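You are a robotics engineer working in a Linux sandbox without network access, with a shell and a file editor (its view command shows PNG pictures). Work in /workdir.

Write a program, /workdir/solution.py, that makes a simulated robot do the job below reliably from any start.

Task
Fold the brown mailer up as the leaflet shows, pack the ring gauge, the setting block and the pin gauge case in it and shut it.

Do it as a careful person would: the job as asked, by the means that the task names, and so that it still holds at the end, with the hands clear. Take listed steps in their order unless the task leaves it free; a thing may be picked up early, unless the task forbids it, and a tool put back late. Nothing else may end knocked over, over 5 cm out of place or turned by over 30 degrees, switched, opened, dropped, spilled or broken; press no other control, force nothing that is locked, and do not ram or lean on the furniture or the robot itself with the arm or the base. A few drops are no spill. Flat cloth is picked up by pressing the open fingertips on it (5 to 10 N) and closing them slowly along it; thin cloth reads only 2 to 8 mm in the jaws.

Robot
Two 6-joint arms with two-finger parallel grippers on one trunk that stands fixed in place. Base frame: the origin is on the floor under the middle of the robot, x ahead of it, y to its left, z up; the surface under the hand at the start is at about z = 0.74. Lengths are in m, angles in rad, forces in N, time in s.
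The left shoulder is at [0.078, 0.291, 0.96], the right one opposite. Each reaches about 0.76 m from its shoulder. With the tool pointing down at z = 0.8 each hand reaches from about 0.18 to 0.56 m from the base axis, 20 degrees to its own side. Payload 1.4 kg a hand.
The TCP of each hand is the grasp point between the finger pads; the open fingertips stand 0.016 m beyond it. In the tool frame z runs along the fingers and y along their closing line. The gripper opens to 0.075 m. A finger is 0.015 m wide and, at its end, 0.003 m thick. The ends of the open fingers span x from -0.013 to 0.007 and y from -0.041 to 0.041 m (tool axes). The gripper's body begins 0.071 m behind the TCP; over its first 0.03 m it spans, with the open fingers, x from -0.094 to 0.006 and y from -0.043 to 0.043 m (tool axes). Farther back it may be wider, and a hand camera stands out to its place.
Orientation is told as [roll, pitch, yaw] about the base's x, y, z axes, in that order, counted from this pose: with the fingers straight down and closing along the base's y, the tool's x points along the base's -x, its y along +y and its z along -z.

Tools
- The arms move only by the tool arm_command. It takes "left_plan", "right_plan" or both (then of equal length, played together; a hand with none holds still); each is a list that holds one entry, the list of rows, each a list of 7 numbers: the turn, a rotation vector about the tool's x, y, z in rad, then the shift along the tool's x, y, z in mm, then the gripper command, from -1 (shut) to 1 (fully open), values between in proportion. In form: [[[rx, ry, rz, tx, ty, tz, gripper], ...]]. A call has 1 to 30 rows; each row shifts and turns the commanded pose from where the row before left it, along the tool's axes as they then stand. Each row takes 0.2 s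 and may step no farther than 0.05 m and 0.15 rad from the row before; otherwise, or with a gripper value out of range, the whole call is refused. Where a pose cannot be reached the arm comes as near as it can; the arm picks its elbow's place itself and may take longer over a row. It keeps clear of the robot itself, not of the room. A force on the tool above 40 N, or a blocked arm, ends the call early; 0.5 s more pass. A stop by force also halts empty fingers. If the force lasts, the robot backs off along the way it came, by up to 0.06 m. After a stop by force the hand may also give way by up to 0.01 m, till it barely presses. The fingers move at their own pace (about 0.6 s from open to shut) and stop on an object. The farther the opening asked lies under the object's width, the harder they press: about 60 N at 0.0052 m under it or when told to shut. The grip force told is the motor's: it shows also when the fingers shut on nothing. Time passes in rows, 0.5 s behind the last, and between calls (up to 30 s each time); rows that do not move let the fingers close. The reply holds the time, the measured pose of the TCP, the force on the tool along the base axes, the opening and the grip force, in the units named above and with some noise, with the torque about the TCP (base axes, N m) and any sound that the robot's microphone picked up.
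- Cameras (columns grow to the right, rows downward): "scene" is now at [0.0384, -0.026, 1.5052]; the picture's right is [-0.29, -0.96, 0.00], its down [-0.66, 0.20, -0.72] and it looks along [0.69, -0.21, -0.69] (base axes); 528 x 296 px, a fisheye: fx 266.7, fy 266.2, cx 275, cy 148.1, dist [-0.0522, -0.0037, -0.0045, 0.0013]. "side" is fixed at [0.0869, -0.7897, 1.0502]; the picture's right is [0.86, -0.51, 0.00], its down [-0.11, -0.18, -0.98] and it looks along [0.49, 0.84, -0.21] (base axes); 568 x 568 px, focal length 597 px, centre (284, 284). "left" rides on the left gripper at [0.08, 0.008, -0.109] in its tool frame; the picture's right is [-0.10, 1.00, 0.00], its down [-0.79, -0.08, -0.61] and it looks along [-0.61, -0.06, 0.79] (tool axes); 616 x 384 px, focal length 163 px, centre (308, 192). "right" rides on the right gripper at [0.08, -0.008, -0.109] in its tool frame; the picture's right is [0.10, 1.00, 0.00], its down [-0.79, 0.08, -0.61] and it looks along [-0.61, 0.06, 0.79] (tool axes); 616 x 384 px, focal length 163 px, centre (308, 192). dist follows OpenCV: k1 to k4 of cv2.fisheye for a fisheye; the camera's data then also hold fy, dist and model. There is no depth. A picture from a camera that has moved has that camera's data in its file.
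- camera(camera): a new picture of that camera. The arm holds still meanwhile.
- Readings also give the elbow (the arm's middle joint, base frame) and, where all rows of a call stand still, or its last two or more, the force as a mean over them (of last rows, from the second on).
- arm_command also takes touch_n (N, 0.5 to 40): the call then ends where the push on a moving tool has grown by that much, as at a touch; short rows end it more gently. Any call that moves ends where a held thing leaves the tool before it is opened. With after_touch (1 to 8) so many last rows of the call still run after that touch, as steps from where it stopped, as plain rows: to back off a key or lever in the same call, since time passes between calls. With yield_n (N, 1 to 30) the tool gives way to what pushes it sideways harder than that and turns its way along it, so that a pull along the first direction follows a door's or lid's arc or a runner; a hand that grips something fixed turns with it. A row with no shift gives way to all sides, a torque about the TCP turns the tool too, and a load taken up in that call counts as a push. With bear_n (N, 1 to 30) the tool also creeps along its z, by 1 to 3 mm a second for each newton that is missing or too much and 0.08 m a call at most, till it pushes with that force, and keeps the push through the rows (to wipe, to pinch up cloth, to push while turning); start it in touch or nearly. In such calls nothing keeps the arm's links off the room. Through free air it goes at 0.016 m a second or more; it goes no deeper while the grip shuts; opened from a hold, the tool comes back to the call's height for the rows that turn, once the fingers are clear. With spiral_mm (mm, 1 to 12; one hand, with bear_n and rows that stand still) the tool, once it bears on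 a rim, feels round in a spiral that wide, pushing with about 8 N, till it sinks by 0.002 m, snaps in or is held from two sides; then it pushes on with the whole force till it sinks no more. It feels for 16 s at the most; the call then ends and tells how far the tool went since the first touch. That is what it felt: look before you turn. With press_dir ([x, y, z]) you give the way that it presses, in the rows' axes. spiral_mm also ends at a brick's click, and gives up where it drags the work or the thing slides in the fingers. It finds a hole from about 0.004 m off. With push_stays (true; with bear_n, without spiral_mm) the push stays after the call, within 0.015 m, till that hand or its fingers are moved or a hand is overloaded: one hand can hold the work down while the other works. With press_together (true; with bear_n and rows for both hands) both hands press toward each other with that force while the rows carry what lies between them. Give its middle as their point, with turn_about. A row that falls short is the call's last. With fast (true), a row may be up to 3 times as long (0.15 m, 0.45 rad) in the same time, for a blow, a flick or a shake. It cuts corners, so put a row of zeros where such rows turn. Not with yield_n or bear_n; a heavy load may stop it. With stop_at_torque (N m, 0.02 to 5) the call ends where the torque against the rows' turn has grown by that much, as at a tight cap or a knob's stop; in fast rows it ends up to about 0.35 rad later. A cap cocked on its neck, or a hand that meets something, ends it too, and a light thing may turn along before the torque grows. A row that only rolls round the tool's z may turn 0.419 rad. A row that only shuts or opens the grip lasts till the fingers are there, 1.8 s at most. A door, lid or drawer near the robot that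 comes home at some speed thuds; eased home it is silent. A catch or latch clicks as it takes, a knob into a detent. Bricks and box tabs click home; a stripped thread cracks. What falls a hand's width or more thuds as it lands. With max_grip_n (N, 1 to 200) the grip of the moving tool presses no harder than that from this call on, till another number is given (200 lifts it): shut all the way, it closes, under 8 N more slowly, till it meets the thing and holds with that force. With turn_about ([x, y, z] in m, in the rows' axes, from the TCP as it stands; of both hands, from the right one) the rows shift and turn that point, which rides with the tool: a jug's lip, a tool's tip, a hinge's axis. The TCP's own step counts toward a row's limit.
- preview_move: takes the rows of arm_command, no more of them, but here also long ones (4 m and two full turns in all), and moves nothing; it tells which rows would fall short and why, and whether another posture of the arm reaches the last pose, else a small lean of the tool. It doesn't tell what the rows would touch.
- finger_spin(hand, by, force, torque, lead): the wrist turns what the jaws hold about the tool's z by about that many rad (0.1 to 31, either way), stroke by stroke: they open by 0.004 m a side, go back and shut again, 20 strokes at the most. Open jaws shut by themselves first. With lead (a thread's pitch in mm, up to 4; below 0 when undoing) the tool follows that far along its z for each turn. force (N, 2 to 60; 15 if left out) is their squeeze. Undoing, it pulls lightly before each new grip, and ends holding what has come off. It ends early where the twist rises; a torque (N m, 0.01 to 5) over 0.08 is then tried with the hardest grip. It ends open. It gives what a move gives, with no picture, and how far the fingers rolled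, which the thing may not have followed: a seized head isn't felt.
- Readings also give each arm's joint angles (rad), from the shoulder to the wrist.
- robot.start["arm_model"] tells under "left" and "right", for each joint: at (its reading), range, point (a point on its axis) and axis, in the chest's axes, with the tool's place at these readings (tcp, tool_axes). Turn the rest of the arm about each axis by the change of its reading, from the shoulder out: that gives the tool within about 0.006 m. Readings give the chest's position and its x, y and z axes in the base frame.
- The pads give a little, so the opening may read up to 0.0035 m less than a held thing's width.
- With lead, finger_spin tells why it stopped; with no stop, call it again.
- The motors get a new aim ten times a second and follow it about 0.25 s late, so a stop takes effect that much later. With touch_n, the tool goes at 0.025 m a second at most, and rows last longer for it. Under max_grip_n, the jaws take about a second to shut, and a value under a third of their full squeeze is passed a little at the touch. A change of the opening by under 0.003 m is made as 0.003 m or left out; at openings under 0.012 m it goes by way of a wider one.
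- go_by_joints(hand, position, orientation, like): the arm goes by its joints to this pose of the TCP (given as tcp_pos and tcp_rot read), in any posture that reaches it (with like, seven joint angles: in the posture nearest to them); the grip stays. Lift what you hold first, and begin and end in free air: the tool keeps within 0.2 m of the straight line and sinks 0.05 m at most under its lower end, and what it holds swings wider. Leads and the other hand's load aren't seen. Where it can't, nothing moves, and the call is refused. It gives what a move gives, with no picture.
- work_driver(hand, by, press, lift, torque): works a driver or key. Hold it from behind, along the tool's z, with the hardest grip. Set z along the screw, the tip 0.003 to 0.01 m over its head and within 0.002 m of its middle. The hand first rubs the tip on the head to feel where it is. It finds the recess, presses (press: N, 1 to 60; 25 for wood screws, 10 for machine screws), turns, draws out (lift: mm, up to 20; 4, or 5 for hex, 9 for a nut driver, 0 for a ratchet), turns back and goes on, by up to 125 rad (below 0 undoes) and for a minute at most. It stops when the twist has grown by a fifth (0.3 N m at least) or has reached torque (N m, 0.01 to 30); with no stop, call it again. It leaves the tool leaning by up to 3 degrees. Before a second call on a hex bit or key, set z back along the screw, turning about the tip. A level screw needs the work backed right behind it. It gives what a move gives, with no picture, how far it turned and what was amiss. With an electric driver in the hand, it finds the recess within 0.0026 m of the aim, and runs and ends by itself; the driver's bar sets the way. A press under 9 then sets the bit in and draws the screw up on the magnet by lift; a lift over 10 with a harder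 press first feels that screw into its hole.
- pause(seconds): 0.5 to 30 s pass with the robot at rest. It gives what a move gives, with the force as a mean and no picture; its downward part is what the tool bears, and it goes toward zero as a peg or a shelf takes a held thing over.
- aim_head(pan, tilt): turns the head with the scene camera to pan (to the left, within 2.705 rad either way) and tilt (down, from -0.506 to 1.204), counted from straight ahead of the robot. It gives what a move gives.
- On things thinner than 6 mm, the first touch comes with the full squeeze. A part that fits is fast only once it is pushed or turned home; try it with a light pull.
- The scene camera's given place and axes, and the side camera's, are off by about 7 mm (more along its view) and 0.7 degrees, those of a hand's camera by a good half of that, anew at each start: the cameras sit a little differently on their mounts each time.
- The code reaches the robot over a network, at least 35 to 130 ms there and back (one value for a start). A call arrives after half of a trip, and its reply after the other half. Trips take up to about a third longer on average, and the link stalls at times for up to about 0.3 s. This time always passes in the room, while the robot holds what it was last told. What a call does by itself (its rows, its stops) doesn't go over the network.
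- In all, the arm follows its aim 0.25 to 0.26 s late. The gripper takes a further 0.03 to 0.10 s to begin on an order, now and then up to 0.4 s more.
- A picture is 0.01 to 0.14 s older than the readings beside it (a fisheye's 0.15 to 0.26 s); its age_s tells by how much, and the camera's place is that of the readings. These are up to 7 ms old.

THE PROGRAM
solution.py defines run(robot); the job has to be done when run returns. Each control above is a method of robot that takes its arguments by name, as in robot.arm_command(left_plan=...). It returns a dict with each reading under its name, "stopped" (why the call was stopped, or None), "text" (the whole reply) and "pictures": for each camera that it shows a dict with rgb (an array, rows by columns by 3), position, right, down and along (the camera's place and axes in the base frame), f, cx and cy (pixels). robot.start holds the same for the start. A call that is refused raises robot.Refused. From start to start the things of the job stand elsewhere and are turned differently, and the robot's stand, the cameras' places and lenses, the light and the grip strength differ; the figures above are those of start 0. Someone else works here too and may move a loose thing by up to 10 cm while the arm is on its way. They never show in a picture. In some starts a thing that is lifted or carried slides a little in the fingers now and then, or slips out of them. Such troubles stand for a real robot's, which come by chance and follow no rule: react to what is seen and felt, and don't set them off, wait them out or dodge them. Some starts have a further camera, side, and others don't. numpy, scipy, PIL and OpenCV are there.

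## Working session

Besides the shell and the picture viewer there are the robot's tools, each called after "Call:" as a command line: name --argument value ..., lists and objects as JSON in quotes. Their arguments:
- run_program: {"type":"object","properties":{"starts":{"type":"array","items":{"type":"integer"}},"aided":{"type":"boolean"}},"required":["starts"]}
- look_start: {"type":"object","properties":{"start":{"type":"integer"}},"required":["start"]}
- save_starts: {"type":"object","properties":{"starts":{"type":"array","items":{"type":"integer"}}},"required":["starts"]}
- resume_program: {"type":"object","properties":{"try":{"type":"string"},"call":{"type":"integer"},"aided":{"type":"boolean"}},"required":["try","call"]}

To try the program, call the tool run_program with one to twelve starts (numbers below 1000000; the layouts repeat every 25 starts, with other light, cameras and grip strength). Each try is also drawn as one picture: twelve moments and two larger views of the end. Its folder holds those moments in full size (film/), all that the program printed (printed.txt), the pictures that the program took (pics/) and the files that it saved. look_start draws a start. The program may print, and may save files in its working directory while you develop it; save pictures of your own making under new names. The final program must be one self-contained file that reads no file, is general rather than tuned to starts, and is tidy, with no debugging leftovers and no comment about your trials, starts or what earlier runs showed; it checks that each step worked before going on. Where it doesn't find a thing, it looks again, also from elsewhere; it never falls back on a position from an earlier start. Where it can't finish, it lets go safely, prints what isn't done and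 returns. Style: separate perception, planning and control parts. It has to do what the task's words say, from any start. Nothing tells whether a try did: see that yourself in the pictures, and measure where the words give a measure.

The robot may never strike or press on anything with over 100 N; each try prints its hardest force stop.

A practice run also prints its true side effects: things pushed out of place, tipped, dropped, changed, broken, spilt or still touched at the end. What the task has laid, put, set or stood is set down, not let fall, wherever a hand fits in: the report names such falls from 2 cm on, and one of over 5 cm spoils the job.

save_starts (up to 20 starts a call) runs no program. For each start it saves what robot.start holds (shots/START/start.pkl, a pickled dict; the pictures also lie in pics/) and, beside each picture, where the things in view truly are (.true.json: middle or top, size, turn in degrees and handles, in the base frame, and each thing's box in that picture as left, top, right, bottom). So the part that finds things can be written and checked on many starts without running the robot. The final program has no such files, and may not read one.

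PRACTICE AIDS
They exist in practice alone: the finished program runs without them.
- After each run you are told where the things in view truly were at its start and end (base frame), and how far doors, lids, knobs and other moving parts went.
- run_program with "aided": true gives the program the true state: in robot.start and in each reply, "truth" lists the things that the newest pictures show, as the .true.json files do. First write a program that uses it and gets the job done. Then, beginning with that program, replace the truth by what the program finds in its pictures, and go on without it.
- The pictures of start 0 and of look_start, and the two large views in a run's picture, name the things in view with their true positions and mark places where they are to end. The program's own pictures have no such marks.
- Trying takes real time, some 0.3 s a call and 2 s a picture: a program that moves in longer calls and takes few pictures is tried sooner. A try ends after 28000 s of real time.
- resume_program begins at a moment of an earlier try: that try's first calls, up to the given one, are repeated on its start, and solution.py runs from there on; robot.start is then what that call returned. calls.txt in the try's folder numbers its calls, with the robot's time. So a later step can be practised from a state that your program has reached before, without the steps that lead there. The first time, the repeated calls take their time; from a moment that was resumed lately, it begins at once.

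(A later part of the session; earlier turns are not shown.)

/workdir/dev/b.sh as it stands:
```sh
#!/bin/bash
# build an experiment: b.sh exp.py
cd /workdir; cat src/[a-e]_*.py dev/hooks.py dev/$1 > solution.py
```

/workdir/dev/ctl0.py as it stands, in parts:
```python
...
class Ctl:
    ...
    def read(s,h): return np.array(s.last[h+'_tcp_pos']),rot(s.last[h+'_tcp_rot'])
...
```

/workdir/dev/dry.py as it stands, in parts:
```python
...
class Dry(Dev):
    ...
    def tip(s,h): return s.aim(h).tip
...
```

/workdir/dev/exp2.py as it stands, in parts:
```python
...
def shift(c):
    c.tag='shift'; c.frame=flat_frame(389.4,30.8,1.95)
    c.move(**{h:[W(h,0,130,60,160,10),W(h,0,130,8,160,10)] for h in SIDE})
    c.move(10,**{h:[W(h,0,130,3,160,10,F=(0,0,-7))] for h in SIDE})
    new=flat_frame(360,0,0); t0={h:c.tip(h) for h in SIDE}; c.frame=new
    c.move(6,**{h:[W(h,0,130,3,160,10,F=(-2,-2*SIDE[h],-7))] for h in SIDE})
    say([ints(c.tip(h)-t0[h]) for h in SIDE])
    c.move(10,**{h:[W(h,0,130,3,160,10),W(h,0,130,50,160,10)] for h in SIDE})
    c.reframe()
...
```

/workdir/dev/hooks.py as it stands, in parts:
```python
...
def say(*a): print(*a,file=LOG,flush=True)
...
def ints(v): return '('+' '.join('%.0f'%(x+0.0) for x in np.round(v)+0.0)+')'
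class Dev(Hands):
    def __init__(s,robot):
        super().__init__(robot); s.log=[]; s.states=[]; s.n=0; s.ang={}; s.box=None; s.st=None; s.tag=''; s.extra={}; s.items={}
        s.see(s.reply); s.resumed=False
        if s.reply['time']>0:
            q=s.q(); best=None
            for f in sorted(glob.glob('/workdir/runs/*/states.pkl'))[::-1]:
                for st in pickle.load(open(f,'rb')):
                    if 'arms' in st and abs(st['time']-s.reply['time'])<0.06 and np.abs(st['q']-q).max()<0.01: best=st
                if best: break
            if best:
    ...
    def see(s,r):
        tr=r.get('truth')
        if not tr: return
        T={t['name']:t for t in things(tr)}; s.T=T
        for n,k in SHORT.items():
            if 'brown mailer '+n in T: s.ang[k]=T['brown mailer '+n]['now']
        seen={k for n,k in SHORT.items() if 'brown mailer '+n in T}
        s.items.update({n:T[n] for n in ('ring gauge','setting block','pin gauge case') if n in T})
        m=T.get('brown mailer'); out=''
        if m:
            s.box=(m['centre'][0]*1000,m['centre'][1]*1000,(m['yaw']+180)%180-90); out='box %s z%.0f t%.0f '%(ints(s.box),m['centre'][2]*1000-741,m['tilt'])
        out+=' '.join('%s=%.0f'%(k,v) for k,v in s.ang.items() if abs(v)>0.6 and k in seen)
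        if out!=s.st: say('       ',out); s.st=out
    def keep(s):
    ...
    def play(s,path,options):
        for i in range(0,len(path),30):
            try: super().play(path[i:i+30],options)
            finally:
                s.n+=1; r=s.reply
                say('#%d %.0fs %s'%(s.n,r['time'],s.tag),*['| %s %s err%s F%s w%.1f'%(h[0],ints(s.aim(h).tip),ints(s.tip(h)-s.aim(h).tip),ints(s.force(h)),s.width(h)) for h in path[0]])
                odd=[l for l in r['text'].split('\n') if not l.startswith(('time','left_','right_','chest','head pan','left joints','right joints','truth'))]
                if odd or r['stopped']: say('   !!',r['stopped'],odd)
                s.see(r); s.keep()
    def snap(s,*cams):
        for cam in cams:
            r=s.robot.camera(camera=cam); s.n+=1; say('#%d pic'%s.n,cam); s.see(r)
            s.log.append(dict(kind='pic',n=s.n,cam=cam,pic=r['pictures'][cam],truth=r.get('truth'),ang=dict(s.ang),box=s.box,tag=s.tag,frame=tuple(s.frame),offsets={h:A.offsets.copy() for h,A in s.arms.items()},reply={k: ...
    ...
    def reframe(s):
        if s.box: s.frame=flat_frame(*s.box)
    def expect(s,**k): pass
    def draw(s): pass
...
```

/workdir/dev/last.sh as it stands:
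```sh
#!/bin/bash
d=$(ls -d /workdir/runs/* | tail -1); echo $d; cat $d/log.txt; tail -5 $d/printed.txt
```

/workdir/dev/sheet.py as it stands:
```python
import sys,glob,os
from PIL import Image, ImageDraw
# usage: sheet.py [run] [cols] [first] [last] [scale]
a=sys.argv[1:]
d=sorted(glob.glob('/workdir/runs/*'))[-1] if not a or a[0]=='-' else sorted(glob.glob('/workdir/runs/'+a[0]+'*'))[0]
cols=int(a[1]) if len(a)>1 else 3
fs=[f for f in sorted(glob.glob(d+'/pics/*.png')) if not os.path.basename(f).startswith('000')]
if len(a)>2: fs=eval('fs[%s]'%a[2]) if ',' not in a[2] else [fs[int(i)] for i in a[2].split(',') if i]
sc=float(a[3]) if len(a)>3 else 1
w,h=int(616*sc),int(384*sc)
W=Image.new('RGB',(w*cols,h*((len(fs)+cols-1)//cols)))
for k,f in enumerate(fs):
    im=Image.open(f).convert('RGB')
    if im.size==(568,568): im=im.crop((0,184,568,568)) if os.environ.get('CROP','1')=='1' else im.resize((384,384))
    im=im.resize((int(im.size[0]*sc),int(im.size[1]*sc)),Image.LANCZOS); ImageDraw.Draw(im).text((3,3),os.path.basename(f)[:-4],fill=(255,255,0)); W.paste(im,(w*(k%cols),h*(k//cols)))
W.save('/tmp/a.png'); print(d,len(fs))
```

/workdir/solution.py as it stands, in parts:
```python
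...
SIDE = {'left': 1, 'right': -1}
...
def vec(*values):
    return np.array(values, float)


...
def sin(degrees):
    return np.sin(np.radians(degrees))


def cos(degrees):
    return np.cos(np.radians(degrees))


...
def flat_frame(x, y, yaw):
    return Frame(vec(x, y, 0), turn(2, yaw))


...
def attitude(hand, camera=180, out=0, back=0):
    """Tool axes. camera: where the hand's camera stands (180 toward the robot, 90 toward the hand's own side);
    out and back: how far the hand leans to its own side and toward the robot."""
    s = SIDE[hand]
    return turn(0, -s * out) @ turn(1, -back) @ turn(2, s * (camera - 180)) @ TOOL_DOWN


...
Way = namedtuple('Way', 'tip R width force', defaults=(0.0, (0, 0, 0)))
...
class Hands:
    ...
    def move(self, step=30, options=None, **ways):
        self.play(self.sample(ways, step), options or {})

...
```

View /tmp/a.png

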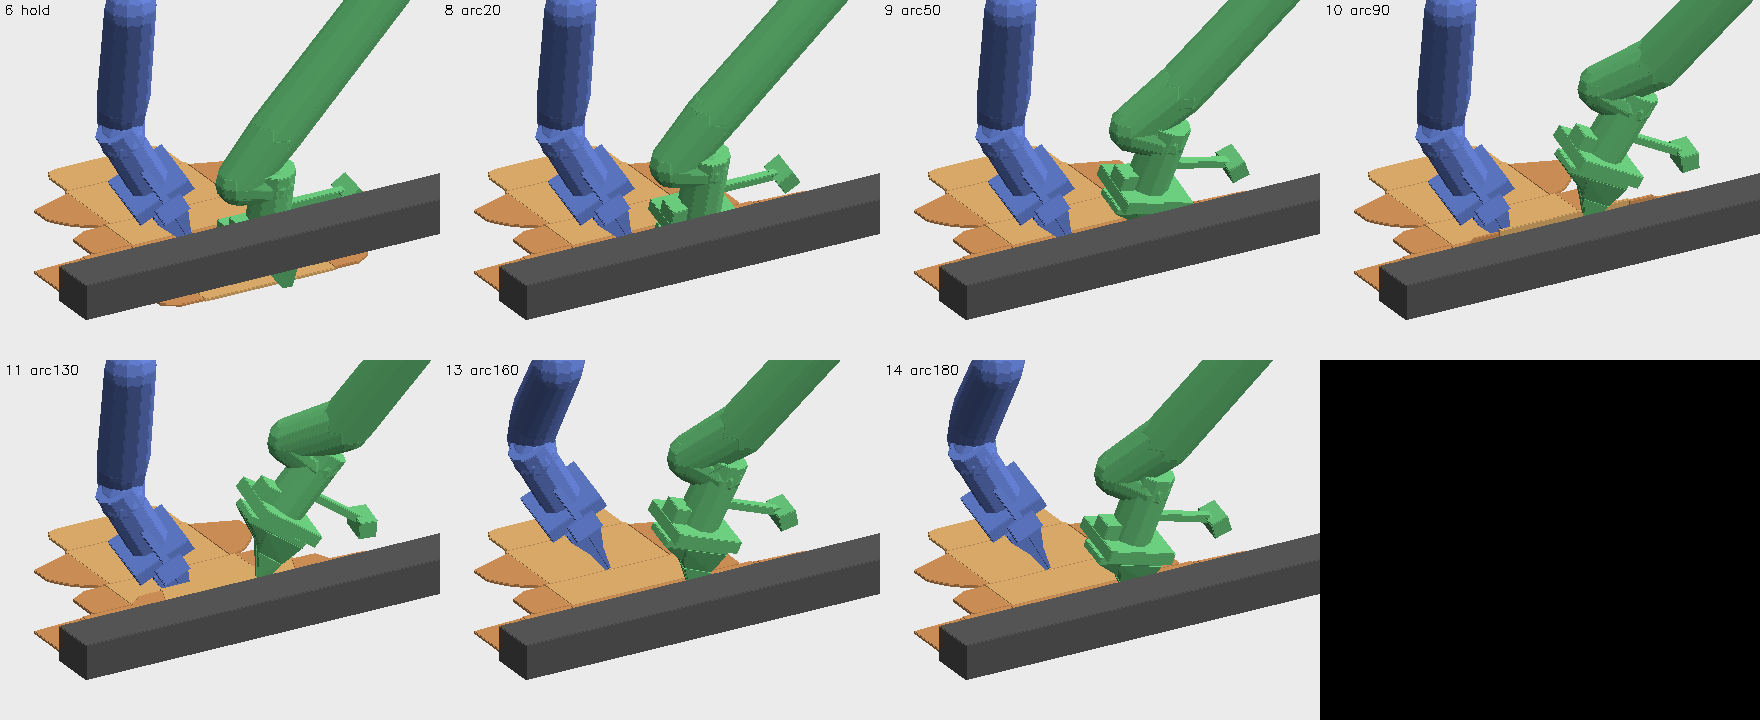

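```bash
cd /workdir/dev; sed -i 's/new=flat_frame(360,0,0)/new=flat_frame(390,0,0)/' exp2.py; ./b.sh exp2.py; BOX="390 0 0" python3 dry.py
```

```text
['(0 0 0)', '(0 0 0)']
10 arc90 [8]: F r 5@7(5 -8 -12)
11 arc130 [8]: F r 5@0(5 -8 -12)
15 back [14]: F r 6@2(5 -8 -12)
```

Call:
run_program --starts '[2]' --aided true

```text
start 2: the program ran to its end; ended at 33 s after 22 calls; force stops 0; side effects: none; picture: runs/015_start2/film.png
truly, at the start (base frame, m): brown mailer middle [0.389, 0.031, 0.741], turned -88.0 degrees; ring gauge middle [0.727, 0.368, 0.748], turned -105.0 degrees; brown mailer inside top [0.393, 0.031, 0.743], turned -88.0 degrees; setting block middle [0.535, 0.274, 0.748], turned 149.0 degrees; pin gauge case middle [0.511, -0.377, 0.748], turned -105.0 degrees; brown mailer right front ear middle [0.297, -0.1, 0.741], turned to -0.0 degrees (shut 90.0, open 0.0); brown mailer front wall middle [0.292, 0.027, 0.741], turned to 0.0 degrees (shut 90.0, open 0.0); brown mailer right outer wall middle [0.394, -0.109, 0.741], turned to -0.0 degrees (shut 90.0, open 0.0); brown mailer right wall top middle [0.396, -0.149, 0.741], turned to 0.0 degrees (shut 90.0, open 0.0); brown mailer right inner wall middle [0.397, -0.188, 0.741], turned to 0.0 degrees (shut 90.0, open 0.0); brown mailer right back ear middle [0.491, -0.093, 0.741], turned to 0.0 degrees (shut 90.0, open 0.0); brown mailer left front ear middle [0.288, 0.155, 0.741], turned to -0.0 degrees (shut 90.0, open 0.0); brown mailer back wall middle [0.488, 0.034, 0.741], turned to -0.0 degrees (shut 90.0, open 0.0); brown mailer left inner wall middle [0.382, 0.25, 0.741], turned to 0.0 degrees (shut 90.0, open 0.0); brown mailer left outer wall middle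 [0.385, 0.171, 0.741], turned to 0.0 degrees (shut 90.0, open 0.0); brown mailer left wall top middle [0.383, 0.211, 0.741], turned to 0.0 degrees (shut 90.0, open 0.0)
truly, at the end (base frame, m): brown mailer middle [0.386, 0.018, 0.742], turned -88.0 degrees; ring gauge middle [0.727, 0.368, 0.748], turned -105.0 degrees; brown mailer inside top [0.39, 0.018, 0.743], turned -88.0 degrees; setting block middle [0.535, 0.274, 0.748], turned 149.0 degrees; pin gauge case middle [0.511, -0.377, 0.748], turned -105.0 degrees; brown mailer front wall middle [0.289, 0.015, 0.742], turned to 0.5 degrees (shut 90.0, open 0.0); brown mailer right front ear middle [0.294, -0.112, 0.742], turned to 0.0 degrees (shut 90.0, open 0.0); brown mailer left outer wall middle [0.382, 0.158, 0.741], turned to -0.0 degrees (shut 90.0, open 0.0); brown mailer back wall middle [0.485, 0.022, 0.741], turned to 0.0 degrees (shut 90.0, open 0.0); brown mailer left back ear middle [0.479, 0.149, 0.742], turned to 0.0 degrees (shut 90.0, open 0.0); brown mailer right outer wall middle [0.391, -0.122, 0.741], turned to -0.0 degrees (shut 90.0, open 0.0); brown mailer left wall top middle [0.38, 0.198, 0.742], turned to 0.4 degrees (shut 90.0, open 0.0); brown mailer left front ear middle [0.286, 0.143, 0.742], turned to 0.0 degrees (shut 90.0, open 0.0); brown mailer right wall top middle [0.392, -0.161, 0.742], turned to 0.2 degrees (shut 90.0, open 0.0); brown mailer left inner wall middle [0.379, 0.237, 0.742], turned to -0.0 degrees (shut 90.0, open 0.0); brown mailer left lid wing middle [0.577, 0.144, 0.742], turned to 0.0 degrees (shut 90.0, open 0.0)
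truly, parts that move: brown mailer right front ear turns from 90 (shut) to 0 (open) degrees: -0 at the start, -0 to -0 on the way, 0 at the end; brown mailer front wall turns from 90 (shut) to 0 (open) degrees: 0 at the start, 0 to 0.5 on the way, 0.5 at the end; brown mailer right outer wall turns from 90 (shut) to 0 (open) degrees: -0 at the start, -0 to 0.1 on the way, -0 at the end; brown mailer right wall top turns from 90 (shut) to 0 (open) degrees: 0 at the start, 0 to 0.2 on the way, 0.2 at the end; brown mailer right inner wall turns from 90 (shut) to 0 (open) degrees: 0 at the start, 0 to 0 on the way, -0 at the end; brown mailer right back ear turns from 90 (shut) to 0 (open) degrees: 0 at the start, 0 to 0 on the way, 0 at the end; brown mailer left front ear turns from 90 (shut) to 0 (open) degrees: -0 at the start, -0 to -0 on the way, 0 at the end; brown mailer back wall turns from 90 (shut) to 0 (open) degrees: -0 at the start, -0 to -0 on the way, 0 at the end
```

```bash
cd /workdir/dev; ./last.sh; python3 sheet.py - 3
```

```text
/workdir/runs/015_start2
        box (389 31 2) z0 t0 
#1 4s shift | l (0 130 8) err(-3 0 -2) F(-1 1 3) w0.0 | r (0 -130 8) err(-2 -2 -3) F(-2 -1 2) w0.0
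#2 5s shift | l (0 130 3) err(-6 1 -2) F(1 1 14) w0.0 | r (0 -130 3) err(-4 -4 -2) F(1 0 12) w0.0
#3 7s shift | l (0 130 3) err(-16 14 -2) F(0 6 12) w0.0 | r (0 -130 3) err(-5 10 -1) F(4 5 9) w0.0
        box (385 19 2) z0 t0 
['(-11 14 0)', '(-1 14 0)']
#4 9s shift | l (0 130 50) err(0 1 -1) F(0 0 -1) w0.0 | r (0 -130 50) err(-2 4 1) F(1 1 -2) w0.0
        box (385 18 2) z1 t0 
#5 13s hold | l (10 35 8) err(-3 0 -2) F(-1 1 2) w0.0 | r (-142 -20 6) err(-1 -2 -2) F(0 0 1) w0.0
#6 14s hold | l (10 35 3) err(-5 2 -5) F(0 6 26) w0.0 | r (-142 -20 -2) err(-2 -3 -2) F(1 0 1) w0.0
        box (385 18 2) z0 t0 
#7 pic right
#8 16s edge | l (10 35 3) err(-10 3 -6) F(6 6 25) w0.0 | r (-122 -20 -1) err(-13 0 -3) F(-5 -1 2) w0.0
#9 pic right
#10 18s arc20 | r (-114 -20 18) err(-4 -3 3) F(0 1 -1) w0.0
#11 pic right
#12 20s arc50 | r (-100 -20 41) err(13 4 9) F(3 5 -2) w0.0
#13 22s arc90 | r (-65 -37 56) err(20 1 9) F(1 1 -1) w0.0
#14 pic right
#15 24s arc130 | r (-28 -45 45) err(15 -4 0) F(-2 0 1) w0.0
#16 27s let go | l (40 60 60) err(-1 -4 4) F(-1 -1 -3) w0.0
        box (385 17 2) z0 t0 
#17 28s arc160 | r (-10 -45 22) err(-6 -15 -18) F(-3 -2 2) w0.0
#18 30s arc180 | r (-6 -45 3) err(-10 -15 -1) F(-4 -3 19) w0.0
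#19 pic side
#20 33s back | r (-84 -45 52) err(-2 -2 -2) F(3 2 -1) w0.0
        box (386 18 2) z1 t0 
#21 pic side
#22 pic left
/workdir/runs/015_start2 7
```

View /tmp/a.png

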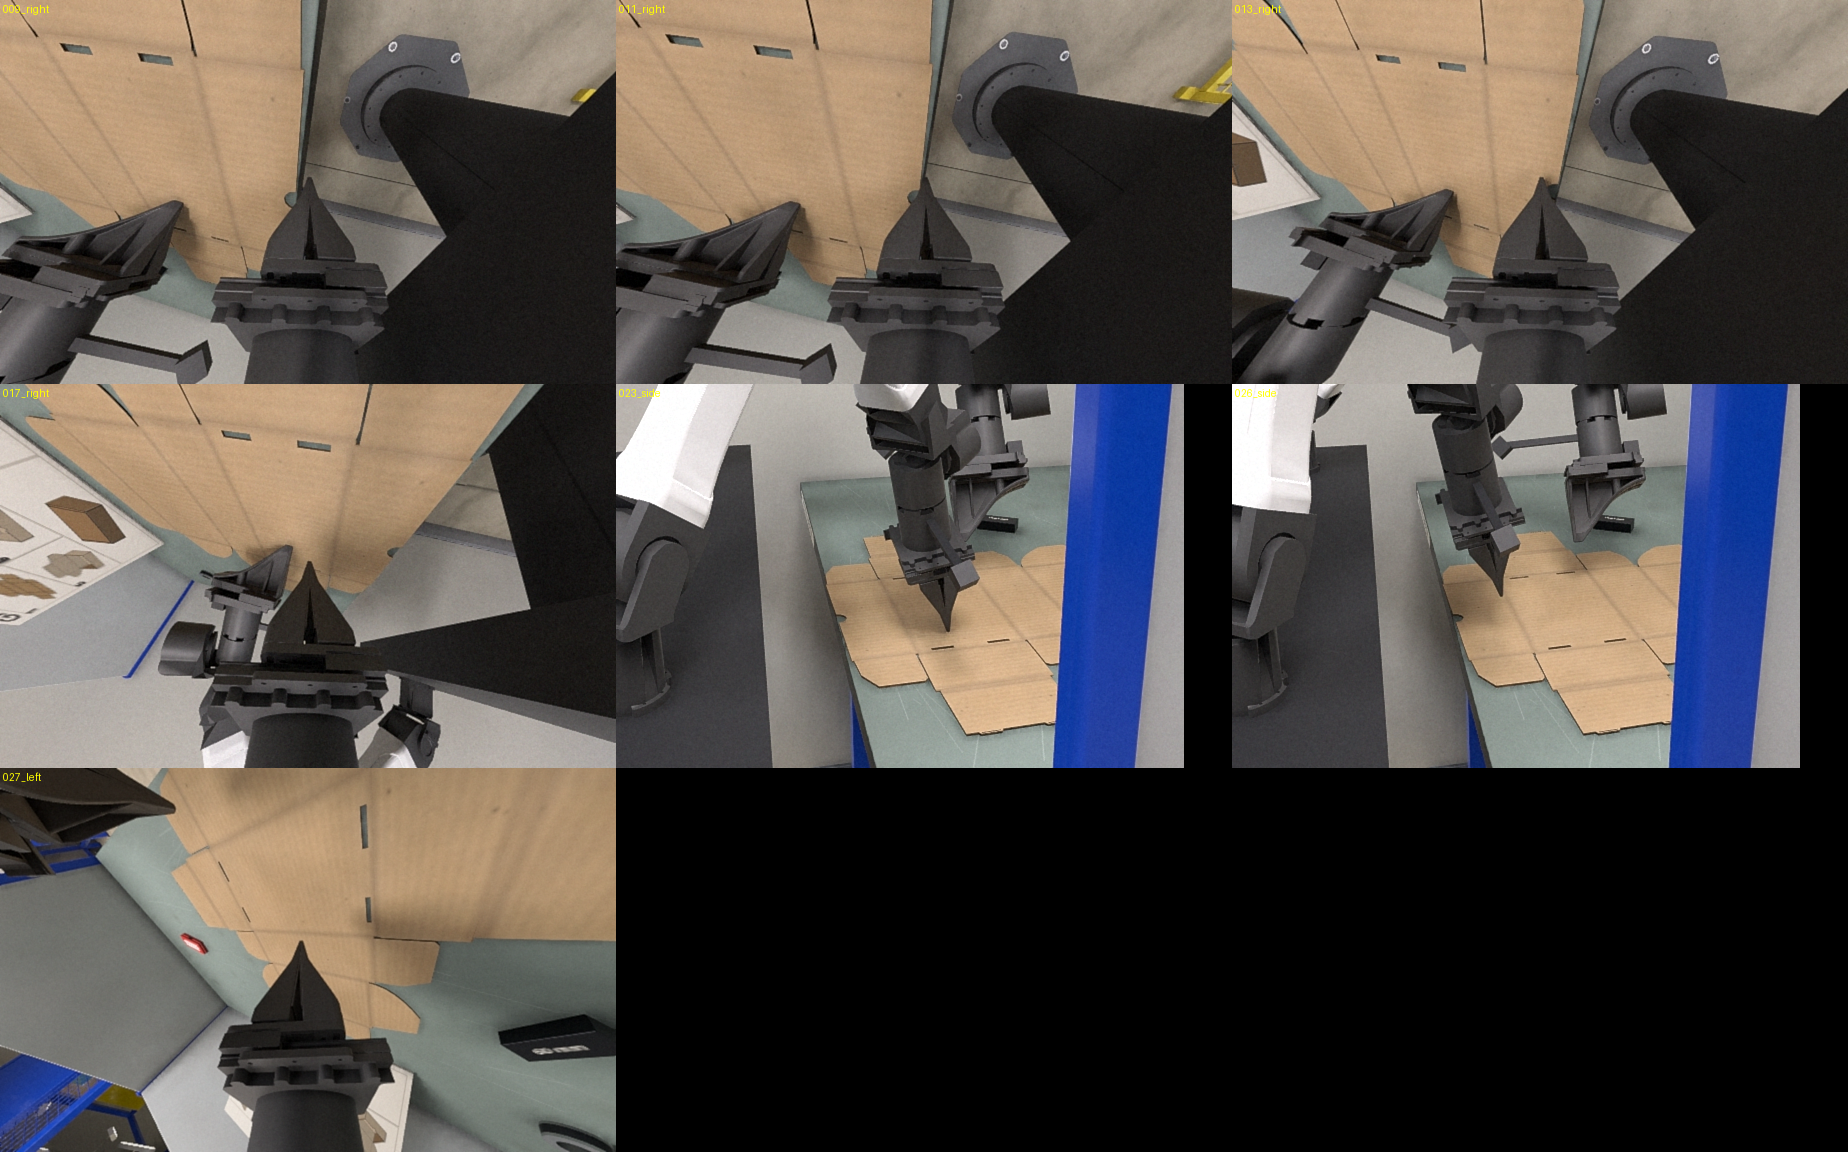

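```bash
cd /workdir/dev; cat > lib2.py <<'E'
def W(h,x,y,z,cam=180,out=0,back=0,w=0,F=(0,0,0)):
    s=SIDE[h]; return Way(vec(x,s*y,z),attitude(h,cam,out,back),w,vec(F[0],s*F[1],F[2]))
def drag(c,goal,x=0,y=130,out=10):
    c.tag='drag'
    c.move(**{h:[W(h,x,y,60,160,out),W(h,x,y,8,160,out)] for h in SIDE})
    way={h:W(h,x,y,3,160,out,F=(0,0,-4)) for h in SIDE}
    c.move(10,**{h:[way[h]] for h in SIDE})
    t0={h:c.tip(h) for h in SIDE}; old=c.frame; c.frame=goal; c.move(6,**{h:[way[h]] for h in SIDE})
    for k in range(3):
        miss={h:(t0[h]-c.tip(h))*[1,1,0] for h in SIDE}
        if max(np.linalg.norm(m) for m in miss.values())<3: break
        way={h:way[h]._replace(tip=way[h].tip+miss[h]) for h in SIDE}; c.move(4,**{h:[way[h]] for h in SIDE})
    c.move(10,**{h:[W(h,x,y,3,160,out,F=(0,0,-4)),W(h,x,y,8,160,out),W(h,x,y,50,160,out)] for h in SIDE})
    c.reframe()
def arcx(h,hinge,u,y,th,r,cam,out,back,Ft=0,Fr=0,w=0,dz=0):
    n=vec(-u*sin(th),0,cos(th)); e=vec(u*cos(th),0,sin(th)); p=vec(hinge,y,1.4+dz)+r*e-np.interp(th,[0,60,120,180],[1.4,4,3,1.4])*n
    return W(h,*p,cam,out,back,w,n*Ft-e*Fr)
def I(t,*tab): return np.interp(t,tab[0::2],tab[1::2])
E
cat > b.sh <<'E'
#!/bin/bash
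cd /workdir; cat src/[a-e]_*.py dev/hooks.py dev/lib2.py dev/$1 > solution.py
E
cat > exp2.py <<'E'
def front(c):
    c.tag='hold'; H,K='left','right'; N=10
    c.move(**{H:[W(H,10,35,50,170,30),W(H,10,35,8,170,30)],K:[W(K,-143,20,50,90,0,12),W(K,-143,20,6,90,0,12)]})
    c.move(10,**{H:[W(H,10,35,3,170,30,F=(0,0,-N))],K:[W(K,-143,20,-1,90,0,12)]}); c.draw()
    c.tag='edge'
    c.move(6,**{H:[W(H,10,35,3,170,30,F=(-2,0,-N))],K:[arcx(K,-61.5,-1,20,0,76,90,0,12,0,3,dz=-1),arcx(K,-61.5,-1,20,0,76,90,0,12,0,7,dz=-1)]}); c.snap('right')
    for th0,th1 in [(0,10),(10,25),(25,50),(50,90),(90,130)]:
        c.tag='arc%d'%th1; c.expect(F=th1)
        c.move(6,**{K:[arcx(K,-61.5,-1,I(t,50,20,110,45),t,I(t,25,76,50,58),90,I(t,20,0,110,35),I(t,0,12,30,18,90,12),I(t,0,0,30,1,180,3),I(t,25,7,50,1,90,0)) for t in np.arange(th0+2.5,th1+1,2.5 if th1<30 else 5)]}); c.draw()
        if th1 in (25,50): c.snap('right')
    c.tag='let go'; c.move(**{H:[W(H,10,35,3,170,30),W(H,40,60,60,170,30)]})
    for th0,th1 in [(130,160),(160,180)]:
        c.tag='arc%d'%th1; c.expect(F=th1)
        c.move(6,**{K:[arcx(K,-61.5,-1,45,t,55,90,I(t,130,35,170,15),12,I(t,130,2.5,180,6)) for t in np.arange(th0+5,th1+1,5)]}); c.draw()
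    c.snap('side'); c.tag='back'; c.expect(F=88)
    c.move(10,**{K:[arcx(K,-61.5,-1,45,t,55,90,15,12) for t in np.arange(180,69,-10)]}); c.snap('side','left')
def experiment(c):
    c.frame=flat_frame(389.4,30.8,1.95); drag(c,flat_frame(405,0,0)); front(c)
E
./b.sh exp2.py; BOX="405 0 0" python3 dry.py
```

```text
(no output)
```

Call:
run_program --starts '[2]' --aided true

```text
start 2: the program ran to its end; ended at 39 s after 25 calls; force stops 0; side effects: none; picture: runs/016_start2/film.png
truly, at the start (base frame, m): brown mailer middle [0.389, 0.031, 0.741], turned -88.0 degrees; ring gauge middle [0.727, 0.368, 0.748], turned -105.0 degrees; brown mailer inside top [0.393, 0.031, 0.743], turned -88.0 degrees; setting block middle [0.535, 0.274, 0.748], turned 149.0 degrees; pin gauge case middle [0.511, -0.377, 0.748], turned -105.0 degrees; brown mailer right front ear middle [0.297, -0.1, 0.741], turned to -0.0 degrees (shut 90.0, open 0.0); brown mailer front wall middle [0.292, 0.027, 0.741], turned to 0.0 degrees (shut 90.0, open 0.0); brown mailer right outer wall middle [0.394, -0.109, 0.741], turned to -0.0 degrees (shut 90.0, open 0.0); brown mailer right wall top middle [0.396, -0.149, 0.741], turned to 0.0 degrees (shut 90.0, open 0.0); brown mailer right inner wall middle [0.397, -0.188, 0.741], turned to 0.0 degrees (shut 90.0, open 0.0); brown mailer right back ear middle [0.491, -0.093, 0.741], turned to 0.0 degrees (shut 90.0, open 0.0); brown mailer left front ear middle [0.288, 0.155, 0.741], turned to -0.0 degrees (shut 90.0, open 0.0); brown mailer back wall middle [0.488, 0.034, 0.741], turned to -0.0 degrees (shut 90.0, open 0.0); brown mailer left inner wall middle [0.382, 0.25, 0.741], turned to 0.0 degrees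 (shut 90.0, open 0.0); brown mailer left outer wall middle [0.385, 0.171, 0.741], turned to 0.0 degrees (shut 90.0, open 0.0); brown mailer left wall top middle [0.383, 0.211, 0.741], turned to 0.0 degrees (shut 90.0, open 0.0)
truly, at the end (base frame, m): brown mailer middle [0.402, 0.006, 0.741], turned -89.0 degrees; ring gauge middle [0.727, 0.368, 0.748], turned -105.0 degrees; brown mailer inside top [0.406, 0.006, 0.743], turned -89.0 degrees; setting block middle [0.535, 0.274, 0.748], turned 149.0 degrees; pin gauge case middle [0.511, -0.377, 0.748], turned -105.0 degrees; brown mailer front wall middle [0.305, 0.004, 0.742], turned to 0.0 degrees (shut 90.0, open 0.0); brown mailer right front ear middle [0.307, -0.123, 0.742], turned to 0.0 degrees (shut 90.0, open 0.0); brown mailer left outer wall middle [0.401, 0.146, 0.742], turned to 0.0 degrees (shut 90.0, open 0.0); brown mailer back wall middle [0.501, 0.007, 0.741], turned to 0.0 degrees (shut 90.0, open 0.0); brown mailer left back ear middle [0.497, 0.134, 0.742], turned to 0.0 degrees (shut 90.0, open 0.0); brown mailer right outer wall middle [0.404, -0.134, 0.742], turned to 0.0 degrees (shut 90.0, open 0.0); brown mailer left wall top middle [0.4, 0.185, 0.742], turned to 0.1 degrees (shut 90.0, open 0.0); brown mailer left front ear middle [0.304, 0.132, 0.742], turned to 0.0 degrees (shut 90.0, open 0.0); brown mailer right wall top middle [0.405, -0.174, 0.742], turned to 0.1 degrees (shut 90.0, open 0.0); brown mailer left inner wall middle [0.4, 0.225, 0.742], turned to -0.0 degrees (shut 90.0, open 0.0); brown mailer left lid wing middle [0.595, 0.127, 0.742], turned to 0.0 degrees (shut 90.0, open 0.0)
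truly, parts that move: brown mailer right front ear turns from 90 (shut) to 0 (open) degrees: -0 at the start, -0 to -0 on the way, 0 at the end; brown mailer front wall turns from 90 (shut) to 0 (open) degrees: 0 at the start, 0 to 0 on the way, 0 at the end; brown mailer right outer wall turns from 90 (shut) to 0 (open) degrees: -0 at the start, -0 to -0 on the way, 0 at the end; brown mailer right wall top turns from 90 (shut) to 0 (open) degrees: 0 at the start, 0 to 0.1 on the way, 0.1 at the end; brown mailer right inner wall turns from 90 (shut) to 0 (open) degrees: 0 at the start, 0 to 0 on the way, -0 at the end; brown mailer right back ear turns from 90 (shut) to 0 (open) degrees: 0 at the start, 0 to 0 on the way, 0 at the end; brown mailer left front ear turns from 90 (shut) to 0 (open) degrees: -0 at the start, -0 to -0 on the way, 0 at the end; brown mailer back wall turns from 90 (shut) to 0 (open) degrees: -0 at the start, -0 to -0 on the way, 0 at the end
```

```bash
cd /workdir/dev; ./last.sh; python3 sheet.py - 3 : 0.7
```

```text
/workdir/runs/016_start2
        box (389 31 2) z0 t0 
#1 4s drag | l (0 130 8) err(-3 0 -2) F(-1 1 3) w0.0 | r (0 -130 8) err(-2 -2 -3) F(-2 -1 2) w0.0
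#2 5s drag | l (0 130 3) err(-6 1 -2) F(-4 2 9) w0.0 | r (0 -130 3) err(-4 -3 -2) F(0 -1 8) w0.0
#3 7s drag | l (0 130 3) err(-21 17 -1) F(-4 5 7) w0.0 | r (0 -130 3) err(-9 13 -1) F(2 3 5) w0.0
        box (393 20 2) z0 t0 
#4 9s drag | l (15 113 3) err(-26 19 -2) F(-5 4 9) w0.0 | r (6 -146 3) err(-10 14 -1) F(0 3 4) w0.0
        box (400 6 1) z0 t0 
#5 10s drag | l (20 112 3) err(-30 19 -1) F(-4 4 8) w0.0 | r (6 -147 3) err(-11 12 -1) F(-5 1 4) w0.0
        box (401 5 1) z0 t0 
#6 11s drag | l (24 111 3) err(-33 20 -1) F(-6 4 9) w0.0 | r (7 -145 3) err(-11 11 -1) F(0 1 4) w0.0
#7 14s drag | l (0 130 50) err(0 0 0) F(0 0 -2) w0.0 | r (0 -130 50) err(-2 3 1) F(2 -1 -2) w0.0
        box (401 5 1) z1 t0 
#8 17s hold | l (10 35 8) err(-4 0 -2) F(0 1 1) w0.0 | r (-143 -20 6) err(-3 -3 -1) F(0 -1 2) w0.0
#9 18s hold | l (10 35 3) err(-5 2 -3) F(-1 4 18) w0.0 | r (-143 -20 -1) err(-3 -2 1) F(0 0 5) w0.0
        box (401 5 1) z0 t0 
#10 20s edge | l (10 35 3) err(-7 1 -3) F(4 4 19) w0.0 | r (-138 -20 -1) err(38 8 13) F(-1 -2 0) w0.0
#11 pic right
#12 21s arc10 | r (-137 -20 13) err(34 6 12) F(1 1 -1) w0.0
#13 23s arc25 | r (-131 -20 31) err(30 0 7) F(0 2 -2) w0.0
#14 pic right
#15 26s arc50 | r (-104 -20 43) err(9 0 3) F(1 3 0) w0.0
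#16 pic right
#17 28s arc90 | r (-68 -36 59) err(12 0 6) F(1 1 -1) w0.0
#18 30s arc130 | r (-28 -45 49) err(10 -4 0) F(-3 -2 2) w0.0
#19 32s let go | l (40 60 60) err(-2 -3 3) F(-1 0 -1) w0.0
        box (401 4 1) z0 t0 
#20 34s arc160 | r (-10 -45 22) err(-5 -11 -15) F(-3 -2 0) w0.0
#21 36s arc180 | r (-6 -45 3) err(-10 -12 -1) F(-6 -3 15) w0.0
#22 pic side
#23 39s back | r (-84 -45 52) err(-2 -2 -2) F(1 2 0) w0.0
        box (402 6 1) z0 t0 
#24 pic side
#25 pic left
/workdir/runs/016_start2 6
```

View /tmp/a.png

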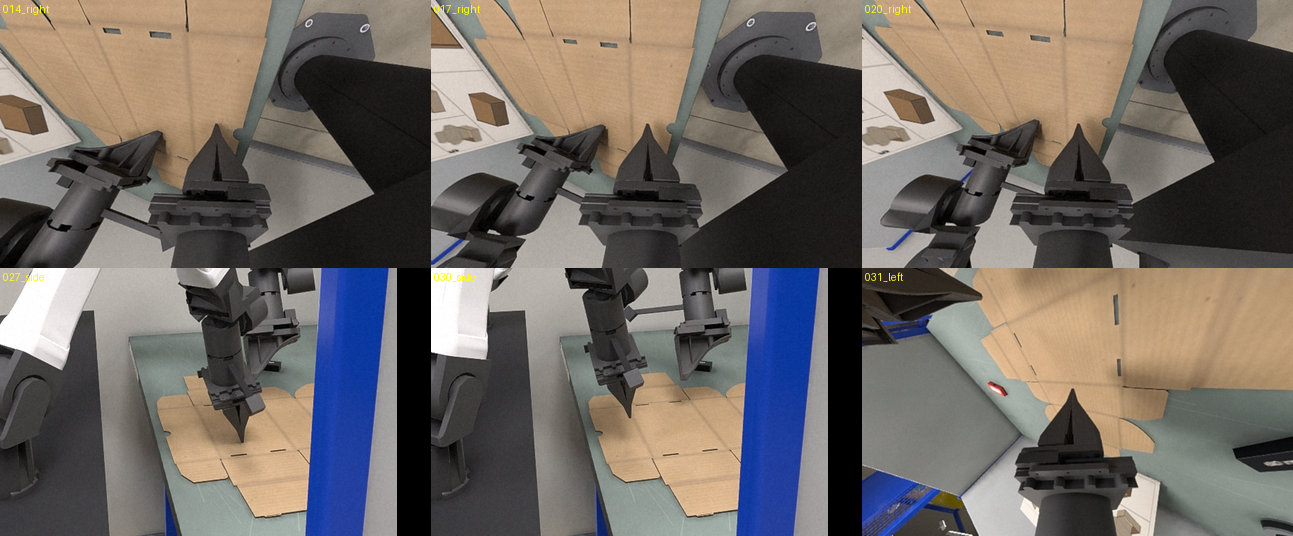

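```bash
cd /workdir/dev; cat > exp2.py <<'E'
def experiment(c):
    c.reframe(); H,K='left','right'; N=10
    c.move(**{H:[W(H,-10,35,50,170,30),W(H,-10,35,8,170,30)]})
    c.move(10,**{H:[W(H,-10,35,3,170,30,F=(0,0,-N)),W(H,-10,35,3,170,30,F=(-2,0,-N))]})
    for back,Fr,w in [(12,7,0),(0,7,0),(20,7,0),(12,4,0),(10,7,30),(20,7,30),(10,4,30)]:
        c.tag='b%d F%d w%d'%(back,Fr,w); c.reframe()
        def P(th,r,Fz,Fr,dz=0):
            a=arcx(K,-61.5,-1,25,th,r,90,0,back,0,Fr,w,dz); off=vec(cos(back),0,sin(back))*(w/2 if w else -3)
            return a._replace(force=a.force+[0,0,-Fz],tip=a.tip+off)
        c.move(**{K:[P(0,79,0,0,30),P(0,79,0,0,6)]})
        c.move(6,**{K:[P(0,79,0,0),P(0,79,3,0),P(0,73,3,Fr)]})
        c.move(6,**{K:[P(0,73,0,Fr),P(3,73,0,Fr),P(6,73,0,Fr),P(9,73,0,Fr),P(12,73,0,Fr)]})
        c.move(6,**{K:[P(12,73,0,0),P(12,90,0,0),P(12,90,0,0,20)]})
E
./b.sh exp2.py; BOX="405 0 0" python3 dry.py
```

```text
12 b20 F7 w0 [5]: beam r 13@0arm
14 b20 F7 w0 [10]: beam r 12@5(-53 28 -145)
```

Call:
resume_program --try "016_start2" --call 7 --aided true

```text
start 2: the program ran to its end; ended at 68 s after 30 calls; force stops 0; side effects: mailer is still touched; picture: runs/017_start2/film.png
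truly, at the start (base frame, m): brown mailer middle [0.389, 0.031, 0.741], turned -88.0 degrees; ring gauge middle [0.727, 0.368, 0.748], turned -105.0 degrees; brown mailer inside top [0.393, 0.031, 0.743], turned -88.0 degrees; setting block middle [0.535, 0.274, 0.748], turned 149.0 degrees; pin gauge case middle [0.511, -0.377, 0.748], turned -105.0 degrees; brown mailer right front ear middle [0.297, -0.1, 0.741], turned to -0.0 degrees (shut 90.0, open 0.0); brown mailer front wall middle [0.292, 0.027, 0.741], turned to 0.0 degrees (shut 90.0, open 0.0); brown mailer right outer wall middle [0.394, -0.109, 0.741], turned to -0.0 degrees (shut 90.0, open 0.0); brown mailer right wall top middle [0.396, -0.149, 0.741], turned to 0.0 degrees (shut 90.0, open 0.0); brown mailer right inner wall middle [0.397, -0.188, 0.741], turned to 0.0 degrees (shut 90.0, open 0.0); brown mailer right back ear middle [0.491, -0.093, 0.741], turned to 0.0 degrees (shut 90.0, open 0.0); brown mailer left front ear middle [0.288, 0.155, 0.741], turned to -0.0 degrees (shut 90.0, open 0.0); brown mailer back wall middle [0.488, 0.034, 0.741], turned to -0.0 degrees (shut 90.0, open 0.0); brown mailer left inner wall middle [0.382, 0.25, 0.741], turned to 0.0 degrees (shut 90.0, open 0.0); brown mailer left outer wall middle [0.385, 0.171, 0.741], turned to 0.0 degrees (shut 90.0, open 0.0); brown mailer left wall top middle [0.383, 0.211, 0.741], turned to 0.0 degrees (shut 90.0, open 0.0)
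truly, at the end (base frame, m): brown mailer middle [0.405, 0.004, 0.741], turned -88.0 degrees; ring gauge middle [0.727, 0.368, 0.748], turned -105.0 degrees; brown mailer inside top [0.409, 0.004, 0.743], turned -88.0 degrees; setting block middle [0.535, 0.274, 0.748], turned 149.0 degrees; pin gauge case middle [0.511, -0.377, 0.748], turned -105.0 degrees; brown mailer front wall middle [0.307, 0.0, 0.742], turned to 0.3 degrees (shut 90.0, open 0.0); brown mailer left outer wall middle [0.399, 0.144, 0.742], turned to 0.4 degrees (shut 90.0, open 0.0); brown mailer left front ear middle [0.303, 0.127, 0.742], turned to 0.0 degrees (shut 90.0, open 0.0); brown mailer back wall middle [0.503, 0.008, 0.741], turned to 0.0 degrees (shut 90.0, open 0.0); brown mailer right front ear middle [0.314, -0.128, 0.742], turned to 0.1 degrees (shut 90.0, open 0.0); brown mailer left wall top middle [0.397, 0.183, 0.742], turned to 0.0 degrees (shut 90.0, open 0.0); brown mailer left back ear middle [0.496, 0.135, 0.742], turned to 0.2 degrees (shut 90.0, open 0.0); brown mailer left inner wall middle [0.396, 0.223, 0.742], turned to -0.0 degrees (shut 90.0, open 0.0); brown mailer right outer wall middle [0.411, -0.136, 0.742], turned to 0.2 degrees (shut 90.0, open 0.0); brown mailer right back ear middle [0.507, -0.12, 0.742], turned to 0.0 degrees (shut 90.0, open 0.0); brown mailer lid middle [0.599, 0.012, 0.742], turned to -0.0 degrees (shut 90.0, open 0.0)
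truly, parts that move: brown mailer right front ear turns from 90 (shut) to 0 (open) degrees: -0 at the start, -0 to 0.1 on the way, 0.1 at the end; brown mailer front wall turns from 90 (shut) to 0 (open) degrees: 0 at the start, 0 to 9.6 on the way, 0.3 at the end; brown mailer right outer wall turns from 90 (shut) to 0 (open) degrees: -0 at the start, -0 to 0.2 on the way, 0.2 at the end; brown mailer right wall top turns from 90 (shut) to 0 (open) degrees: 0 at the start, 0 to 0.1 on the way, 0 at the end; brown mailer right inner wall turns from 90 (shut) to 0 (open) degrees: 0 at the start, 0 to 0 on the way, -0 at the end; brown mailer right back ear turns from 90 (shut) to 0 (open) degrees: 0 at the start, 0 to 0 on the way, 0 at the end; brown mailer left front ear turns from 90 (shut) to 0 (open) degrees: -0 at the start, -0 to -0 on the way, 0 at the end; brown mailer back wall turns from 90 (shut) to 0 (open) degrees: -0 at the start, -0 to -0 on the way, 0 at the end
```

```bash
cd /workdir/dev; ./last.sh; head -12 ../runs/016_start2/calls.txt | cut -c1-150
```

```text
/workdir/runs/017_start2
        box (401 5 1) z1 t0 
restored /workdir/runs/016_start2/states.pkl 7
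#8 15s  | l (-10 35 8) err(-3 0 -3) F(-1 1 2) w0.0
#9 17s  | l (-10 35 3) err(-6 1 -3) F(3 3 19) w0.0
        box (401 5 1) z0 t0 
#10 21s b12 F7 w0 | r (-143 -25 5) err(-2 -4 -3) F(-1 -3 1) w0.0
#11 22s b12 F7 w0 | r (-137 -25 -1) err(6 -3 1) F(-9 -3 3) w0.0
        box (402 5 1) z0 t0 
#12 24s b12 F7 w0 | r (-136 -25 14) err(6 -3 -2) F(-7 -1 -3) w0.0
        box (402 5 1) z0 t0 F=8
#13 26s b12 F7 w0 | r (-153 -25 38) err(0 0 1) F(0 1 -2) w0.0
        box (402 4 1) z0 t0 
#14 28s b0 F7 w0 | r (-143 -25 6) err(-2 -5 -3) F(-2 -3 0) w0.0
#15 30s b0 F7 w0 | r (-138 -25 0) err(5 -2 1) F(-8 -2 4) w0.0
        box (403 4 1) z0 t0 
#16 31s b0 F7 w0 | r (-136 -25 15) err(33 8 8) F(0 1 -1) w0.0
        box (403 4 1) z0 t0 F=1
#17 34s b0 F7 w0 | r (-153 -25 38) err(-2 1 1) F(1 -2 -1) w0.0
#18 35s b20 F7 w0 | r (-143 -25 5) err(-1 -3 -2) F(0 -2 2) w0.0
#19 37s b20 F7 w0 | r (-137 -25 -1) err(6 -4 2) F(-8 -2 5) w0.0
        box (404 4 2) z0 t0 
#20 39s b20 F7 w0 | r (-136 -25 14) err(26 1 10) F(-1 -1 0) w0.0
        box (404 4 2) z0 t0 F=1
#21 41s b20 F7 w0 | r (-153 -25 37) err(0 0 1) F(1 0 -2) w0.0
#22 42s b12 F4 w0 | r (-143 -25 5) err(-1 -3 -3) F(1 0 2) w0.0
#23 44s b12 F4 w0 | r (-137 -25 -1) err(-6 -3 1) F(-8 -3 7) w0.0
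#24 46s b12 F4 w0 | r (-136 -25 14) err(14 5 4) F(0 1 -2) w0.0
#25 48s b12 F4 w0 | r (-153 -25 38) err(-1 1 0) F(0 0 -2) w0.0
#26 49s b10 F7 w30 | r (-126 -25 9) err(-1 -3 -3) F(-1 -1 0) w29.9
#27 50s b10 F7 w30 | r (-120 -25 3) err(5 -1 0) F(-8 -1 4) w30.4
        box (405 4 2) z0 t0 F=1
#28 52s b10 F7 w30 | r (-119 -25 17) err(5 -1 -3) F(-4 2 -4) w30.4
        box (405 4 2) z0 t0 F=10
#29 55s b10 F7 w30 | r (-135 -25 41) err(-3 1 0) F(1 -1 -2) w29.9
        box (405 4 2) z0 t0 
#30 56s b20 F7 w30 | r (-126 -25 11) err(-3 -3 -1) F(0 0 1) w29.9
#31 58s b20 F7 w30 | r (-120 -25 5) err(5 -2 3) F(-9 -3 5) w30.4
#32 59s b20 F7 w30 | r (-119 -25 20) err(33 7 13) F(0 0 -2) w29.9
#33 62s b20 F7 w30 | r (-136 -25 43) err(1 1 3) F(1 1 -2) w29.9
#34 63s b10 F4 w30 | r (-126 -25 9) err(-3 -3 -3) F(0 0 2) w29.9
#35 64s b10 F4 w30 | r (-120 -25 3) err(3 -1 0) F(-7 -3 5) w30.3
#36 66s b10 F4 w30 | r (-119 -25 17) err(12 2 4) F(-2 -1 -1) w29.9
#37 68s b10 F4 w30 | r (-135 -25 41) err(-1 0 0) F(1 -1 -1) w29.9
1 3.8 s arm_command
2 4.8 s arm_command
3 6.8 s arm_command
4 8.6 s arm_command
5 9.7 s arm_command
6 10.7 s arm_command
7 13.5 s arm_command
8 17.1 s arm_command
9 18.5 s arm_command
10 19.9 s arm_command
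11 20.0 s camera
12 21.4 s arm_command
```

```bash
cd /workdir/dev; cat > exp2.py <<'E'
def experiment(c):
    c.reframe(); H,K='left','right'; N=13
    c.move(**{H:[W(H,0,50,50,170,35),W(H,0,50,8,170,35)]})
    c.move(10,**{H:[W(H,0,50,3,170,35,F=(0,0,-N)),W(H,0,50,3,170,35,F=(-2,0,-N))]})
    for back,Fr,w in [(4,7,70),(4,10,70),(8,7,70),(8,10,70),(4,5,70),(7,7,30),(7,10,30),(12,10,30),(14,7,70),(12,10,0),(8,10,0),(16,10,0)]:
        c.tag='b%d F%d w%d'%(back,Fr,w); c.reframe()
        def P(th,r,Fz,Fr,dz=0):
            a=arcx(K,-61.5,-1,25,th,r,90,0,back,0,Fr,w,dz); off=vec(cos(back),0,sin(back))*(w/2 if w else -3)
            return a._replace(force=a.force+[0,0,-Fz],tip=a.tip+off)
        c.quiet=True
        c.move(6,**{K:[P(0,79,0,0,20),P(0,79,0,0),P(0,79,3,0),P(0,73,3,Fr)]}); c.quiet=False
        c.move(6,**{K:[P(0,73,0,Fr),P(3,73,0.,Fr),P(6,73,-0.5,Fr),P(9,73,-1,Fr),P(12,73,-1,Fr)]}); c.quiet=True
        c.move(10,**{K:[P(12,73,0,0),P(12,90,0,0),P(12,90,0,0,10)]})
E
python3 - <<'E'
s=open('hooks.py').read()
s=s.replace("                say('#%d %.0fs","                if not s.quiet: say('#%d %.0fs").replace("class Dev(Hands):\n","class Dev(Hands):\n    quiet=False\n").replace("if out!=s.st: say(","if out!=s.st and not s.quiet: say(")
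open('hooks.py','w').write(s)
E
./b.sh exp2.py; BOX="405 0 0" python3 dry.py
```

```text
(no output)
```

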